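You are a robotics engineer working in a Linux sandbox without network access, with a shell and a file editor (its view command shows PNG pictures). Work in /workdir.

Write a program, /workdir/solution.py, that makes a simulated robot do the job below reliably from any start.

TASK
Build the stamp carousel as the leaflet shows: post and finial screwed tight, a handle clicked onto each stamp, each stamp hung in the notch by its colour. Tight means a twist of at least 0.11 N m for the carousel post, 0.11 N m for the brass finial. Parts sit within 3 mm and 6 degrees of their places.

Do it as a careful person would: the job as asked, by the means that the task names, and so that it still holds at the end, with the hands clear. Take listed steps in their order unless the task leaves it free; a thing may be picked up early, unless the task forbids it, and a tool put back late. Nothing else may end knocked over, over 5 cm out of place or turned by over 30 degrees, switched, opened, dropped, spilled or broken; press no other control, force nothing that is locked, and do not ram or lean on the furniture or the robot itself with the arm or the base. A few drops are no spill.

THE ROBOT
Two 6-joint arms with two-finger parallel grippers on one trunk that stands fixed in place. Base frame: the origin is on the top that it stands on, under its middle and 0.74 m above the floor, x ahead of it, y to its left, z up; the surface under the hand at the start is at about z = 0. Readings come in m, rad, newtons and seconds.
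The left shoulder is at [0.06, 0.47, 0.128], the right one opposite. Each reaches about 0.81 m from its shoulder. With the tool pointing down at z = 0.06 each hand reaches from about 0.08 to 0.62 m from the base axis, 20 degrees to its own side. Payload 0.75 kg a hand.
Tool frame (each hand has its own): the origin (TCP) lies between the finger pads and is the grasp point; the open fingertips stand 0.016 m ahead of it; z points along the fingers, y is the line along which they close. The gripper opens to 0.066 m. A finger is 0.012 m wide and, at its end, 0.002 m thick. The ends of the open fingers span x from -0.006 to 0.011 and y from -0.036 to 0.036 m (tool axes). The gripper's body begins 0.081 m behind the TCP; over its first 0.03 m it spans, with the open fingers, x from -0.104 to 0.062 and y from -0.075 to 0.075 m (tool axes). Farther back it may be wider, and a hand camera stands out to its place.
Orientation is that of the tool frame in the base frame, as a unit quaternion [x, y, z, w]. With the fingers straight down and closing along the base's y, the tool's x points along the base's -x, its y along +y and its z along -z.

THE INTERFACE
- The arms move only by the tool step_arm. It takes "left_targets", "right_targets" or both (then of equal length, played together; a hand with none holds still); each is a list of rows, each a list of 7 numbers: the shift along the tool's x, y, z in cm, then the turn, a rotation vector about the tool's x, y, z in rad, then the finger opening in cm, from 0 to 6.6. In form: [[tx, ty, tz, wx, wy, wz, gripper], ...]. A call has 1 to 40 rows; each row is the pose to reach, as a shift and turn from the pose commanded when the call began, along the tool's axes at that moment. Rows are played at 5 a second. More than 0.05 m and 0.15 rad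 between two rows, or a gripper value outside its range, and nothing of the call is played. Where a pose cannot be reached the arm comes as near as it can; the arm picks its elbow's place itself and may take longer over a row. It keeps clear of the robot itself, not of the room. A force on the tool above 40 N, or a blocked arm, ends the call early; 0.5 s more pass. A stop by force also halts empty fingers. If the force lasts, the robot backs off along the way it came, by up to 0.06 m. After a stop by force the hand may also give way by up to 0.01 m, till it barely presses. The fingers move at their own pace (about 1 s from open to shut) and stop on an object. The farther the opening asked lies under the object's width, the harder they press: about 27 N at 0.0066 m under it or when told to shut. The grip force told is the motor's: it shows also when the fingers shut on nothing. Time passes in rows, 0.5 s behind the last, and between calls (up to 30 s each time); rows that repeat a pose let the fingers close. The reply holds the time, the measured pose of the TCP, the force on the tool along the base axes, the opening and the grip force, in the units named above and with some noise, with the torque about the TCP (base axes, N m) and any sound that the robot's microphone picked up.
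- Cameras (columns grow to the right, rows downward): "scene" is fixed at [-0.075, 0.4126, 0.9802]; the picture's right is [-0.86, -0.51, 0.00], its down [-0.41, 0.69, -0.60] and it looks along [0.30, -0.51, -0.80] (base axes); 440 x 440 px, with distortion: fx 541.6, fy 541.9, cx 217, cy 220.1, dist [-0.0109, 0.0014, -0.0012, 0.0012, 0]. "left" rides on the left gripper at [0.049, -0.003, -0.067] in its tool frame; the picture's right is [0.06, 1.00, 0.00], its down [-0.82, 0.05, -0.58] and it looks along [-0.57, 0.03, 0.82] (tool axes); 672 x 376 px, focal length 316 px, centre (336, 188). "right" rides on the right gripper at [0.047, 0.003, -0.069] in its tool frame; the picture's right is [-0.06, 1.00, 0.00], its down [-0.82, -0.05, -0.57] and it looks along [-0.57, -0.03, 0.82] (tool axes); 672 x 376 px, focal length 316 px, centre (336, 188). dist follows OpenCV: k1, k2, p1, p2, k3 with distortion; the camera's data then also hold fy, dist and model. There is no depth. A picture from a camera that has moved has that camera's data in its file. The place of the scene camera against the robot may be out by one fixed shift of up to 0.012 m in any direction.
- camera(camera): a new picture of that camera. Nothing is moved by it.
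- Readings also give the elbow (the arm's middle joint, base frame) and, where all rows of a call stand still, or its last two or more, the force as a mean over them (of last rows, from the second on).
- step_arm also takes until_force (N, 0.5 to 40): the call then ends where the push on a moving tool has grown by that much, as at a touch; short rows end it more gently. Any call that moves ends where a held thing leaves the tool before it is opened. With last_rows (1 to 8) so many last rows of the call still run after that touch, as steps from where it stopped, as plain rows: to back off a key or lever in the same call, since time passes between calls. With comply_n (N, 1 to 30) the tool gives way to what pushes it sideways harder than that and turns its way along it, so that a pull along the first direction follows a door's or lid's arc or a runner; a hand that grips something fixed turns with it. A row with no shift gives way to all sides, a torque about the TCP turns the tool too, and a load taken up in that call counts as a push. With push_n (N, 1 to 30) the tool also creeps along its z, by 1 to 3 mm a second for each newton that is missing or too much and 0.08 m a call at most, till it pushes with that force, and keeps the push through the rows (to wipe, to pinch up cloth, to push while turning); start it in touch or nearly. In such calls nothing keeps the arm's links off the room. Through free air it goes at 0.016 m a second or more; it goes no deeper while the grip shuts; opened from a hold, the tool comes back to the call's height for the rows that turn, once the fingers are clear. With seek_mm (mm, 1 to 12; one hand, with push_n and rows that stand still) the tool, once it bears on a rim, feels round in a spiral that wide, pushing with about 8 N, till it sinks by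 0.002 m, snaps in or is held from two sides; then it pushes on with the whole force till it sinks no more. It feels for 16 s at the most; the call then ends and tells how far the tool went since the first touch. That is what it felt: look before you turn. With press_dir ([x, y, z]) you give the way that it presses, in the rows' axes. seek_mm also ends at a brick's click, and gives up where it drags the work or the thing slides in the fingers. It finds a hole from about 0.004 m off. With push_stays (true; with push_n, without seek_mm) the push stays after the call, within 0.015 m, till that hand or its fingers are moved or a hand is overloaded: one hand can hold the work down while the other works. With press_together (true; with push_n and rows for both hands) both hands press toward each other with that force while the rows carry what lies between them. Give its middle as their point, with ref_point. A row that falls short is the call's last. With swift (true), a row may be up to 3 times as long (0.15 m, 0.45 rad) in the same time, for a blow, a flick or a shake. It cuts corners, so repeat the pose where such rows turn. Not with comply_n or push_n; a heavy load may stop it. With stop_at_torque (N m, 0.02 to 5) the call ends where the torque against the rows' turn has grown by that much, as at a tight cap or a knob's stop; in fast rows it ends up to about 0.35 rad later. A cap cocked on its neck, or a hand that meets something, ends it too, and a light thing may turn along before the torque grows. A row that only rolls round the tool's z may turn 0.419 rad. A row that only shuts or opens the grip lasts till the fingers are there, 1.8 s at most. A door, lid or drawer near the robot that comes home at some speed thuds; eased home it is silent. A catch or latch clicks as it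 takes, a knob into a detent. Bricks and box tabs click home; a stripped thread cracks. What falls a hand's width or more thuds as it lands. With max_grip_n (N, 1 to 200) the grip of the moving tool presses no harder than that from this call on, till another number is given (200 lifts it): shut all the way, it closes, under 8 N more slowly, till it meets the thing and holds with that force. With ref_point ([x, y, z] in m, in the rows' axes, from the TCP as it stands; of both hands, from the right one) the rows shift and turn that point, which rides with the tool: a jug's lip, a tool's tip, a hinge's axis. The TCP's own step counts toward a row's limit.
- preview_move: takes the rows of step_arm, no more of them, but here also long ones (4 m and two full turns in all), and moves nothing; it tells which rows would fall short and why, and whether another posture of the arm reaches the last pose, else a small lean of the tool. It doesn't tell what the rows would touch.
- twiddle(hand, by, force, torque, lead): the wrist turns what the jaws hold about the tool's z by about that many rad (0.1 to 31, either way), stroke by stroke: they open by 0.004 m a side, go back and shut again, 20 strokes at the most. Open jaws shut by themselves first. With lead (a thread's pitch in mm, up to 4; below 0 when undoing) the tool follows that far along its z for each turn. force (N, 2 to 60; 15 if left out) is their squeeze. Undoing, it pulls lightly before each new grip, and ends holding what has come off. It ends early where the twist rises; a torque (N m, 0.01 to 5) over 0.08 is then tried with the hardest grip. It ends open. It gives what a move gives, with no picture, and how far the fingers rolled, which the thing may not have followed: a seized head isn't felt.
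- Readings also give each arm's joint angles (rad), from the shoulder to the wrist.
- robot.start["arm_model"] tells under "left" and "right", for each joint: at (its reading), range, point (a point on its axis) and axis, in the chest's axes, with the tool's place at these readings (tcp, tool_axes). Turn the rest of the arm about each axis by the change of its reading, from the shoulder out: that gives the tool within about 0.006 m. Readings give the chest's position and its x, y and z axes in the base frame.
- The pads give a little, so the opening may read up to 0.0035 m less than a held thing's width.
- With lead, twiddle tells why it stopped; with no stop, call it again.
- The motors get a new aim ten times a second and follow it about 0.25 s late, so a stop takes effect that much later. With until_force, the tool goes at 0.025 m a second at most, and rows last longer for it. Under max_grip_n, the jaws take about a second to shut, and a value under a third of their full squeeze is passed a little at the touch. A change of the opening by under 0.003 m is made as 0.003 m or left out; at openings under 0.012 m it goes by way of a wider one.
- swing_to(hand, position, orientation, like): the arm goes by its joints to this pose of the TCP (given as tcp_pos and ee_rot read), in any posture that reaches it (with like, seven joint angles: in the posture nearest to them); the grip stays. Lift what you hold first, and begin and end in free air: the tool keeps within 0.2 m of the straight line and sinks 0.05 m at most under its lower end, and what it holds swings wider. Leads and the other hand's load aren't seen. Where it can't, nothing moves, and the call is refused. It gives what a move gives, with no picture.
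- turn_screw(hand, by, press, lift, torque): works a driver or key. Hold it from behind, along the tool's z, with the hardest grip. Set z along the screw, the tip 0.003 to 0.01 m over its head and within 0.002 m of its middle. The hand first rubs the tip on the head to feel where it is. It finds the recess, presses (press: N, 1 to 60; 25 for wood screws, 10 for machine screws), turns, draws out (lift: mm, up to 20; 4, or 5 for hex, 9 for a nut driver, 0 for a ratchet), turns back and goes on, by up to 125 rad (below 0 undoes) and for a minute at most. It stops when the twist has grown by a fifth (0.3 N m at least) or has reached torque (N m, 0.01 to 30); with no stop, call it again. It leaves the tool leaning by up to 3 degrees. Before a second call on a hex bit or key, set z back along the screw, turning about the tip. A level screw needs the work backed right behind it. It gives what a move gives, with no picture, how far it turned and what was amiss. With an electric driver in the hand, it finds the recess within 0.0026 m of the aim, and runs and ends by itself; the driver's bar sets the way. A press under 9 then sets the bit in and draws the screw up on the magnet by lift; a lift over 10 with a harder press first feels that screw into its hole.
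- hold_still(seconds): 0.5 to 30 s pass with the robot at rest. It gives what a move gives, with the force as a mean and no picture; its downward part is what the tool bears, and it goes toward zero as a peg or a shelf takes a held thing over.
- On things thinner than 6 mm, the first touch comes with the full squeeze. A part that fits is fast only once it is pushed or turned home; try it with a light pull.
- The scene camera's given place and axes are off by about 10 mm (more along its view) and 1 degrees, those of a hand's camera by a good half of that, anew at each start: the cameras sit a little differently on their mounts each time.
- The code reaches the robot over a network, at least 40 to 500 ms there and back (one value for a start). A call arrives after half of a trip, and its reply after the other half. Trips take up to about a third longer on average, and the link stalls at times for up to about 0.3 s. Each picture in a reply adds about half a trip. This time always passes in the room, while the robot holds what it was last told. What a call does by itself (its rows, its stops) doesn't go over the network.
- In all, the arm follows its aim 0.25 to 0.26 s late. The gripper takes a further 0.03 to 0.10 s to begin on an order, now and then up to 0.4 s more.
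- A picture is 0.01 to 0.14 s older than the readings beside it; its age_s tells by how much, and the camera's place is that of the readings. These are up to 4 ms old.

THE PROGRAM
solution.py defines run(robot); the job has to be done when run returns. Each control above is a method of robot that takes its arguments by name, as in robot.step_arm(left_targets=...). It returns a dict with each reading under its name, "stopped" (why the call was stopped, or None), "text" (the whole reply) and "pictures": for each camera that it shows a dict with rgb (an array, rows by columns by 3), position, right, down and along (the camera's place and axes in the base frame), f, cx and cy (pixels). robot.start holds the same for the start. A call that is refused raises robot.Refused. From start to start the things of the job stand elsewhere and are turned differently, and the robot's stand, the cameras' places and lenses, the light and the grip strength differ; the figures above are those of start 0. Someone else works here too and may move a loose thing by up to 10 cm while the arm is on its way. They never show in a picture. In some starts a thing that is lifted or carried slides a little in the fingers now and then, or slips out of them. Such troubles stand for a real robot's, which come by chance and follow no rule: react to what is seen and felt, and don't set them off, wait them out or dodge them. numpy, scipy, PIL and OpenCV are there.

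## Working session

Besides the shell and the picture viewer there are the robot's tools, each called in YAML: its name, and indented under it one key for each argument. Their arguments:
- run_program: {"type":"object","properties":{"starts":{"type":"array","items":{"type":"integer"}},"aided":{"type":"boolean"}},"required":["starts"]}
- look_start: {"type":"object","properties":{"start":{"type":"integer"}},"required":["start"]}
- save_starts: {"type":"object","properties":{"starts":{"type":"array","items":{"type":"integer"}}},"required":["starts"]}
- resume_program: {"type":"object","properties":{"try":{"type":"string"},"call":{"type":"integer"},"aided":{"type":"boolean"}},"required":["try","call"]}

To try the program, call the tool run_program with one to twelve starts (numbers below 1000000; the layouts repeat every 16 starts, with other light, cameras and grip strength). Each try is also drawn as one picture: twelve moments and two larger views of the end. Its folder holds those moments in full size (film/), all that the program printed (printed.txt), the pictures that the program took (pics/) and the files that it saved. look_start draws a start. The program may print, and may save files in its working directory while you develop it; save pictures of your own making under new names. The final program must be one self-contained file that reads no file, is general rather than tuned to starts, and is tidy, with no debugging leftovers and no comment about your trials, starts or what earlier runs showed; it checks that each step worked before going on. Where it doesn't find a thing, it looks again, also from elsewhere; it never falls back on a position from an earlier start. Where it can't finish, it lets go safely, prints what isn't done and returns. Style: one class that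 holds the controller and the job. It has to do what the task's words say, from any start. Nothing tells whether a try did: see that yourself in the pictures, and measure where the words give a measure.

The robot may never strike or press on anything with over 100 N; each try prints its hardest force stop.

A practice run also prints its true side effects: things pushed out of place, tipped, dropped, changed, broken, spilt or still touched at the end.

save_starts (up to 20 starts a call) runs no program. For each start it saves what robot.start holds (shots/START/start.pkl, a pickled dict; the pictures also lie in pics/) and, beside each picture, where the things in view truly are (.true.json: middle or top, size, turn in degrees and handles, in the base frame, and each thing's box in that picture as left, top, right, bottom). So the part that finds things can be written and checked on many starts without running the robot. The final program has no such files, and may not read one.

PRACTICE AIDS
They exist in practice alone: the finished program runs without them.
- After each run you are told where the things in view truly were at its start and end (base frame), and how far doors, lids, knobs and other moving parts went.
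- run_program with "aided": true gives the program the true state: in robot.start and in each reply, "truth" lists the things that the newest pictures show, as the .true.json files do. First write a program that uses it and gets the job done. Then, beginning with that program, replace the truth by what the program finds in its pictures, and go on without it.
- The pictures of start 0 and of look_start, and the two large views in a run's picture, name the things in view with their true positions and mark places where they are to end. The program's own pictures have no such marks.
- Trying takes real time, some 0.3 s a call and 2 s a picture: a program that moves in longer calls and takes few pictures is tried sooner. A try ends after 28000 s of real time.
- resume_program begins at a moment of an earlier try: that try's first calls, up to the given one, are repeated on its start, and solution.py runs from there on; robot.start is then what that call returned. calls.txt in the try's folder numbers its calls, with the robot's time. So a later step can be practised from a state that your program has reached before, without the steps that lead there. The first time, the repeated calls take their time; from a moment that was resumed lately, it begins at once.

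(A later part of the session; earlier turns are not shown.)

```bash
cd /workdir && cat rp.py cs.py replay.py f1.py e3.py f6.py; ls /tmp/cases* ; cat pp.sh p1.py d7.py
```

```text
"""offline look at a run: R=Run('026_start0'); c=R.state(99); v=R.view(c,108)"""
import pickle,glob,dev
from sol import *
import sol
from dbg import crop,sheet
np.set_printoptions(precision=1,suppress=True,linewidth=220)
class Run:
    def __init__(s,name):
        s.name=name; s.L=[]
        with open(f'/workdir/runs/{name}/log.pkl','rb') as f:
            while True:
                try: s.L.append(pickle.load(f))
                except Exception: break
    def state(s,n):
        fs=sorted(glob.glob(f'/workdir/runs/{s.name}/state*.pkl')); f=[x for x in fs if int(x[-8:-4])<=n][-1]
        c=Carousel.__new__(Carousel); vars(c).update(pickle.load(open(f,'rb'))); return c
    def at(s,c,i):
        j=i
        while 'right_joint angles' not in s.L[j][2]: j-=1
        c.read(s.L[j][2])
    def view(s,c,i):
        n,k,r=s.L[i]; assert n=='camera',n
        s.at(c,i); import copy; r=dev.unpack(copy.deepcopy(r)); c.robot=Record(camera=lambda camera:r)
        return c.snap(c.left if k['camera']=='left' else c.right)
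    def truth(s,i,name):
        while True:
            t=[t for t in s.L[i][2].get('truth',[]) if name in t['name']]
            if t: return t
            i-=1
def draw(view,things,solids=np.zeros((0,8)),text='',reach=3,scale=1):
    im=cv2.resize(view.image,None,fx=scale,fy=scale,interpolation=cv2.INTER_CUBIC); free=cv2.resize(view.free,None,fx=scale,fy=scale)
    im[(free==0)&(np.indices(free.shape).sum(0)%8==0)]=(255,255,0)
    for th in things:
        P,N=outline(PARTS[th.kind].profile,th.o,th.a,view.eye,.003); u=project(view,P); n=unit((N@view.R)[:,:2]); sh=in_view(view,u)&~hidden(P,view.eye,solids)
        off,con,inn=edges(view,u,n,PARTS[th.kind].paint,reach)
        for p,e,s,c in zip(u*scale+(scale-1)/2,(u+n*off[:,None])*scale+(scale-1)/2,sh,con):
            if s: cv2.circle(im,tuple(int(i) for i in p.round()),1,(255,0,255),-1); cv2.circle(im,tuple(int(i) for i in e.round()),1,(0,255,255) if c>.5 else (0,0,255),-1)
    im=im[::-1,::-1].copy(); cv2.putText(im,text,(2,12),0,.42,(255,255,255),3); cv2.putText(im,text,(2,12),0,.42,(0,0,0),1); return im
import sys,types,pickle,glob
from rp import *
sys.modules.setdefault('old',sol)
def cases(pattern='026*'):
    for f in sorted(glob.glob(f'/tmp/cases_{pattern}.pkl')):
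        for d in pickle.load(open(f,'rb')):
            d.setdefault('run',f[11:-4]); yield d
def view_of(d):
    v=Record(**d['view']); v.image=cv2.imdecode(v.png,1); v.free=cv2.imdecode(v.freepng,0); return v
def holder(d):
    c=Carousel.__new__(Carousel); v=view_of(d)
    h=Record(**vars(d['last'])); h.first=Record(**vars(d['first'])); h.thing=Record(block=d['block'] and Record(kind=d['block'])); v.arm=Record(held=h,name=v.hand); return c,v
def truth_near(d,name,p):
    T=[t for t in d['truth'] if name in t['name']]
    return min(T,key=lambda t:norm(np.subtract(t['centre'],p))) if T else None
"""replay.py run : replays a run with its own solution.py and saves every measure_hold / spot case to /tmp/cases_<run>.pkl"""
import sys,pickle,copy,dev,types,numpy as np,os
name=sys.argv[1]; src=open(f'/workdir/runs/{name}/solution.py').read(); tail=src[src.index('SCRIPT='):] if 'SCRIPT=' in src else ''
src=src.split('# ======== development trace')[0]; M=types.ModuleType('old'); exec(src,M.__dict__); exec(tail.split('SCRIPT=',1)[0]+'' ,M.__dict__) if 0 else None
import re
SCRIPT=eval(re.findall(r'^SCRIPT=(.*)$',open(f'/workdir/runs/{name}/solution.py').read(),re.M)[-1]); RESUME=eval(re.findall(r'^RESUME=(.*)$',open(f'/workdir/runs/{name}/solution.py').read(),re.M)[-1])
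class End(BaseException): pass
class Fake:
    class Refused(Exception): pass
    def __init__(s):
        s.f=open(f'/workdir/runs/{name}/log.pkl','rb'); s.n=0; s.truth=[]; s.start=dev.unpack(pickle.load(s.f)[2])
    def __getattr__(s,call):
        def f(**kw):
            try: n,k,r=pickle.load(s.f)
            except Exception: raise End()
            s.n+=1
            if n!=call: print('diverged at',s.n,n,call); raise End()
            s.truth=r.get('truth') or s.truth
            return dev.unpack(r)
        return f
R=Fake(); c=M.Carousel(R); cases=[]
import cv2
def light(v):
    d={k:x for k,x in vars(v).items() if k not in('arm','image','free','sightings')}; d=copy.deepcopy(d); d['hand']=v.arm.name; d['png']=cv2.imencode('.png',v.image)[1]; d['freepng']=cv2.imencode('.png',v.free)[1]; return d
def plain(t): return t and M.Record(kind=t.kind,o=np.array(t.o),a=np.array(t.a))
mh=M.Carousel.measure_hold; sp=M.Carousel.spot
def measure_hold(self,view):
    h=view.arm.held; d=dict(what='hold',n=R.n,view=light(view),first=plain(h.first),last=plain(h),block=h.thing.block and h.thing.block.kind,truth=R.truth,things=[plain(t) for t in self.things],yaw=self.wheel_yaw)
    r=mh(self,view); d['result']=plain(r); cases.append(d); return r
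def spot(self,view,thing):
    d=dict(what='spot',n=R.n,view=light(view),thing=plain(thing),held=[plain(h) for h in self.load(view.arm)],truth=R.truth,things=[plain(t) for t in self.things if t is not thing],yaw=self.wheel_yaw,result=None); cases.append(d)
    r=sp(self,view,thing); d['result']=plain(r); return r
M.Carousel.measure_hold=measure_hold; M.Carousel.spot=spot
try:
    if RESUME: vars(c).update(pickle.load(open(RESUME,'rb'))); c.read(R.start); c.survey=lambda:None
    exec(SCRIPT,M.__dict__,dict(c=c))
except End: pass
pickle.dump(cases,open(f'/tmp/cases_{name}.pkl','wb')); print(name,R.n,len(cases))
from cs import *
wrap=lambda a:(a+np.pi)%(2*np.pi)-np.pi
ims=[]
for d in cases('027*'):
    if d['what']=='spot' and d['thing'].kind=='wheel' and d['result'] is None:
        v=view_of(d); S=np.r_[solids_of(d['things']),solids_of(in_room(h,v.chain) for h in d['held'])]
        r=fit_wheel(v,d['thing'],[.003,.003,.001,.016,.016,.3],S); t=truth_near(d,'wheel',d['thing'].o)
        print(d['run'][4:],d['n'],'spot',[h.kind for h in d['held']],d['thing'].o*1e3,t['centre'],r and f"{(r.o+r.a*.012-t['centre'])*1e3} yaw {wrap(r.yaw-np.radians(t['yaw']-90))*57.3:.1f} s{r.score:.2f} v{r.shown:.1f}")
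        ims.append(draw(v,r.pieces if r else [d['thing']],S,text=d['run'][4:]+' '+str(d['n'])))
print(len(ims)); sheet([cv2.resize(i,None,fx=.75,fy=.75,interpolation=cv2.INTER_AREA) for i in ims[:15]],3)
from cs import *
ims=[]; last=None
for d in cases():
    if d['what']=='hold' and d['first'].kind=='wheel':
        v=view_of(d); frame=np.kron(np.eye(2),v.chain.R); g=in_room(d['last'],v.chain); g0=Record(kind='wheel',o=v.chain.p+v.chain.R@hold_of('wheel').o,a=-v.chain.R[:,2])
        r=fit_wheel(v,g0,frame*np.square([.003,.001,.003,.03,.1,.3])@frame.T,np.zeros((0,8))); t=truth_near(d,'wheel',g.o)
        if d['n']%3==0 or not last or d['n']-last>12: print(d['run'][-1],d['n'],'hold',r and f"{(r.o+r.a*.012-t['centre'])*1e3} old {(d['result'].o+UP*.012-t['centre'])*1e3} tilt {np.degrees(np.arccos(r.a[2])):.1f}/{t['tilt']} yaw {wrap(r.yaw-np.radians(t['yaw']-90))*57.3:.1f} s{r.score:.2f} v{r.shown:.1f} inhand {(r.o+r.a*.017-v.chain.p)@v.chain.R*1e3}")
        if not last or abs(d['n']-last)>12: ims.append(draw(v,r.pieces,text=str(d['n'])))
        last=d['n']
    if d['what']=='spot' and d['thing'].kind=='wheel':
        v=view_of(d); S=np.r_[solids_of(d['things']),solids_of(in_room(h,v.chain) for h in d['held'])]
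        r=fit_wheel(v,d['thing'],[.003,.003,.0015,.01,.01,.3],S); t=truth_near(d,'wheel',d['thing'].o)
        if d['n']%3==0 or d['result'] is None: print(d['run'][-1],d['n'],'spot',[h.kind for h in d['held']],r and f"{(r.o+r.a*.012-t['centre'])*1e3} old {((d['result'] or d['thing']).o+UP*.012-t['centre'])*1e3} yaw {wrap(r.yaw-np.radians(t['yaw']-90))*57.3:.1f} s{r.score:.2f} v{r.shown:.1f}")
        if d['result'] is None and r: ims.append(draw(v,r.pieces,S,text=str(d['n'])))
print(len(ims)); sheet([cv2.resize(i,None,fx=.66,fy=.66,interpolation=cv2.INTER_AREA) for i in ims[::2][:12]],3)
import pickle,dev,glob
from rp import *
class Part(Run):
    def __init__(s,name,upto):
        s.name=name; s.L=[]
        with open(f'/workdir/runs/{name}/log.pkl','rb') as f:
            while len(s.L)<=upto: s.L.append(pickle.load(f))
if __name__=='__main__':
  R=Part('027_start13',1415); c=R.state(1333)
  np.set_printoptions(precision=3)
  for i in (1331,1333,1334,1335,1370,1372,1373):
    n,k,r=R.L[i]
    if n=='step_arm':
        R.at(c,i); ch=true_chain(c.right,c.right.q); b=hand_balls(40); P=ch.p+b[:,:3]@ch.R.T
        print(i,r['right_joint angles'],r['right_contact_force'],r['right_torque'],ch.p*1e3,'x',ch.R[:,0],'z',ch.R[:,2],'wrist',ch.points[3]*1e3,'elbow',ch.points[2]*1e3)
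        for t in c.things:
            d=solid_distance(P,solids_of([t]))-b[:,3]
            if d.min()<.03 and t.o[2]>.02: print('   ',t.kind,t.o*1e3,round(d.min()*1e3,1),b[d.argmin()]*1e3)
  for i in (1322,1332,1340,1345,1350,1355,1360,1365,1371):
    for j in range(i,i+3):
      if R.L[j][0]=='camera':
        print(j,[(t['name'][-7:],t['centre'],t['tilt']) for t in R.L[j][2]['truth'] if t['centre'][2]>.05 or 'foot' in t['name']]); break
  sheet([R.view(c,i).image[::-1,::-1] for i in (1322,1332,1371)],2)
/tmp/cases_026_start0.pkl
/tmp/cases_026_start1.pkl
/tmp/cases_026_start2.pkl
/tmp/cases_026_start4.pkl
/tmp/cases_027_start0.pkl
/tmp/cases_027_start1.pkl
/tmp/cases_027_start12.pkl
/tmp/cases_027_start14.pkl
/tmp/cases_027_start15.pkl
/tmp/cases_holds.pkl
export OMP_NUM_THREADS=1 OPENBLAS_NUM_THREADS=1; python3 build.py; (python3 $1 0 1 2 3 4 5 > /tmp/a.txt 2>&1 & sleep .5; python3 $1 6 7 8 9 10 11 > /tmp/b.txt 2>&1; wait); cat /tmp/a.txt /tmp/b.txt
import build,sys,time,dev,pickle
from sol import *
np.set_printoptions(precision=2,suppress=True,linewidth=200)
def surveyed(st):
    L=dev.load(f'runs/024_start{st}/log.pkl')
    class R: start=L[0][2]
    c=Carousel(R); V=[]; T={}
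    for n,k,r in L:
        if n=='step_arm': c.read(r)
        if n=='camera':
            R.camera=lambda camera:r; V.append(c.snap(getattr(c,k['camera'])))
            for t in r['truth']: T[t['name'],tuple(t['centre'])]=t
    return c,V,list(T.values())
def kind(t): return t['name'].replace(' stamp block','').split()[-1]
def compare(c,T):
    out=[];M=[]
    for t in T:
        k=kind(t)
        if k not in PARTS or 'letter' in t['name']: continue
        h=.0145 if k in COLOURS else PARTS[k].profile[-1,1]/2
        E=[(x.o+x.a*h-t['centre'],x) for x in c.things if x.kind==k]
        if not E: out.append(k+' MISSING'); continue
        e,x=min(E,key=lambda e:norm(e[0])); M.append((e,np.array(t['centre']),x))
    G=[m for m in M if norm(m[0])<.02]; A=lambda p:np.array([[1,0,-p[1],p[0]],[0,1,p[0],p[1]]])
    g=np.linalg.lstsq(np.concatenate([A(m[1]) for m in G]),np.concatenate([m[0][:2] for m in G]),rcond=None)[0]
    for e,p,x in M:
        d=norm(e[:2]-A(p)@g)*1e3
        if d>1.3 or abs(e[2])>.0015: out.append(f"{x.kind[:3]} {d:.1f} z{e[2]*1e3:+.1f}")
    print('  ',g*1e3,' '.join(out))
if __name__=='__main__':
  for st in map(int,sys.argv[1:]):
    c,V,T=surveyed(st); t0=time.time(); c.map_room(V)
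    print(st,round(time.time()-t0,1),[(round(float(b.centre[1]-b.half[1]),3),round(float(b.centre[1]+b.half[1]),3)) for b in c.leaflets],len(c.missing()),end=''); compare(c,T)
    pickle.dump(({k:v for k,v in vars(c).items() if k!='robot'},T),open(f'/tmp/s{st}.pkl','wb'))
from dbg import *
import time
def show(g): return f"{g.arm.name[0]}({g.place.o[0]:.2f},{g.place.o[1]:.2f},a{g.place.a[2]:.1f})c{g.cost:.1f}"
for st in map(int,sys.argv[1:]):
    c,T=restore(f'/tmp/s{st}.pkl'); t0=time.time(); out=[]
    def move(things):
        for c.least_gap in (.0015,-.001):
            m=c.best_move(things)
            if m: break
        if not m: out.append(f'\n   NO MOVE {[(t.kind,t.o,t.a) for t in things]}\n'); return False
        g,s=m; t=g.place; sc=c.scene(t); p=c.best_place(g.arm,hold_of(t.kind,g.hold.lean),c.free_places(t.kind,0,s,sc),sc)
        out.append(f'{t.kind[:3]} l{np.degrees(g.hold.lean):.0f}'+('!'*(c.least_gap<0))+(f'p{g.hold.price:.1f}' if g.hold.price else '')+(f' {show(g)}>{show(p)}' if g.cost+p.cost>4.5 else '')+('' if s else ' LIE')+';'); t.o,t.a=p.place.o,p.place.a; c.least_gap=.0015; return True
    for t in list(c.things):
        if (t.kind in COLOURS and norm(t.o-c.foot.o)<.12) or (t.kind=='handle' and norm((core_of(t)-c.foot.o)[:2])<.155): move([t])
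    for t,z in((c.post,.026),(c.wheel,.096),(c.finial,.12)):
        if not c.top_grip(t,2.5): move([t])
        t.o=c.foot.o+UP*z
    for b in c.blocks:
        for i in range(4):
            if c.best_grip(c.right,hold_of('handle'),Record(o=b.o+UP*BLOCK_TOP,a=UP),c.scene(b),1.5) or not move([b]): break
        for i in range(4):
            H=[h for h in c.handles if h.known]; G=[g for g in (c.top_grip(h,3) for h in H if upright(h)) if g]
            if G: c.forget(G[0].place); break
            if not move(H): break
        c.forget(b)
    print(st,f'{time.time()-t0:.0f}s',*out)
```

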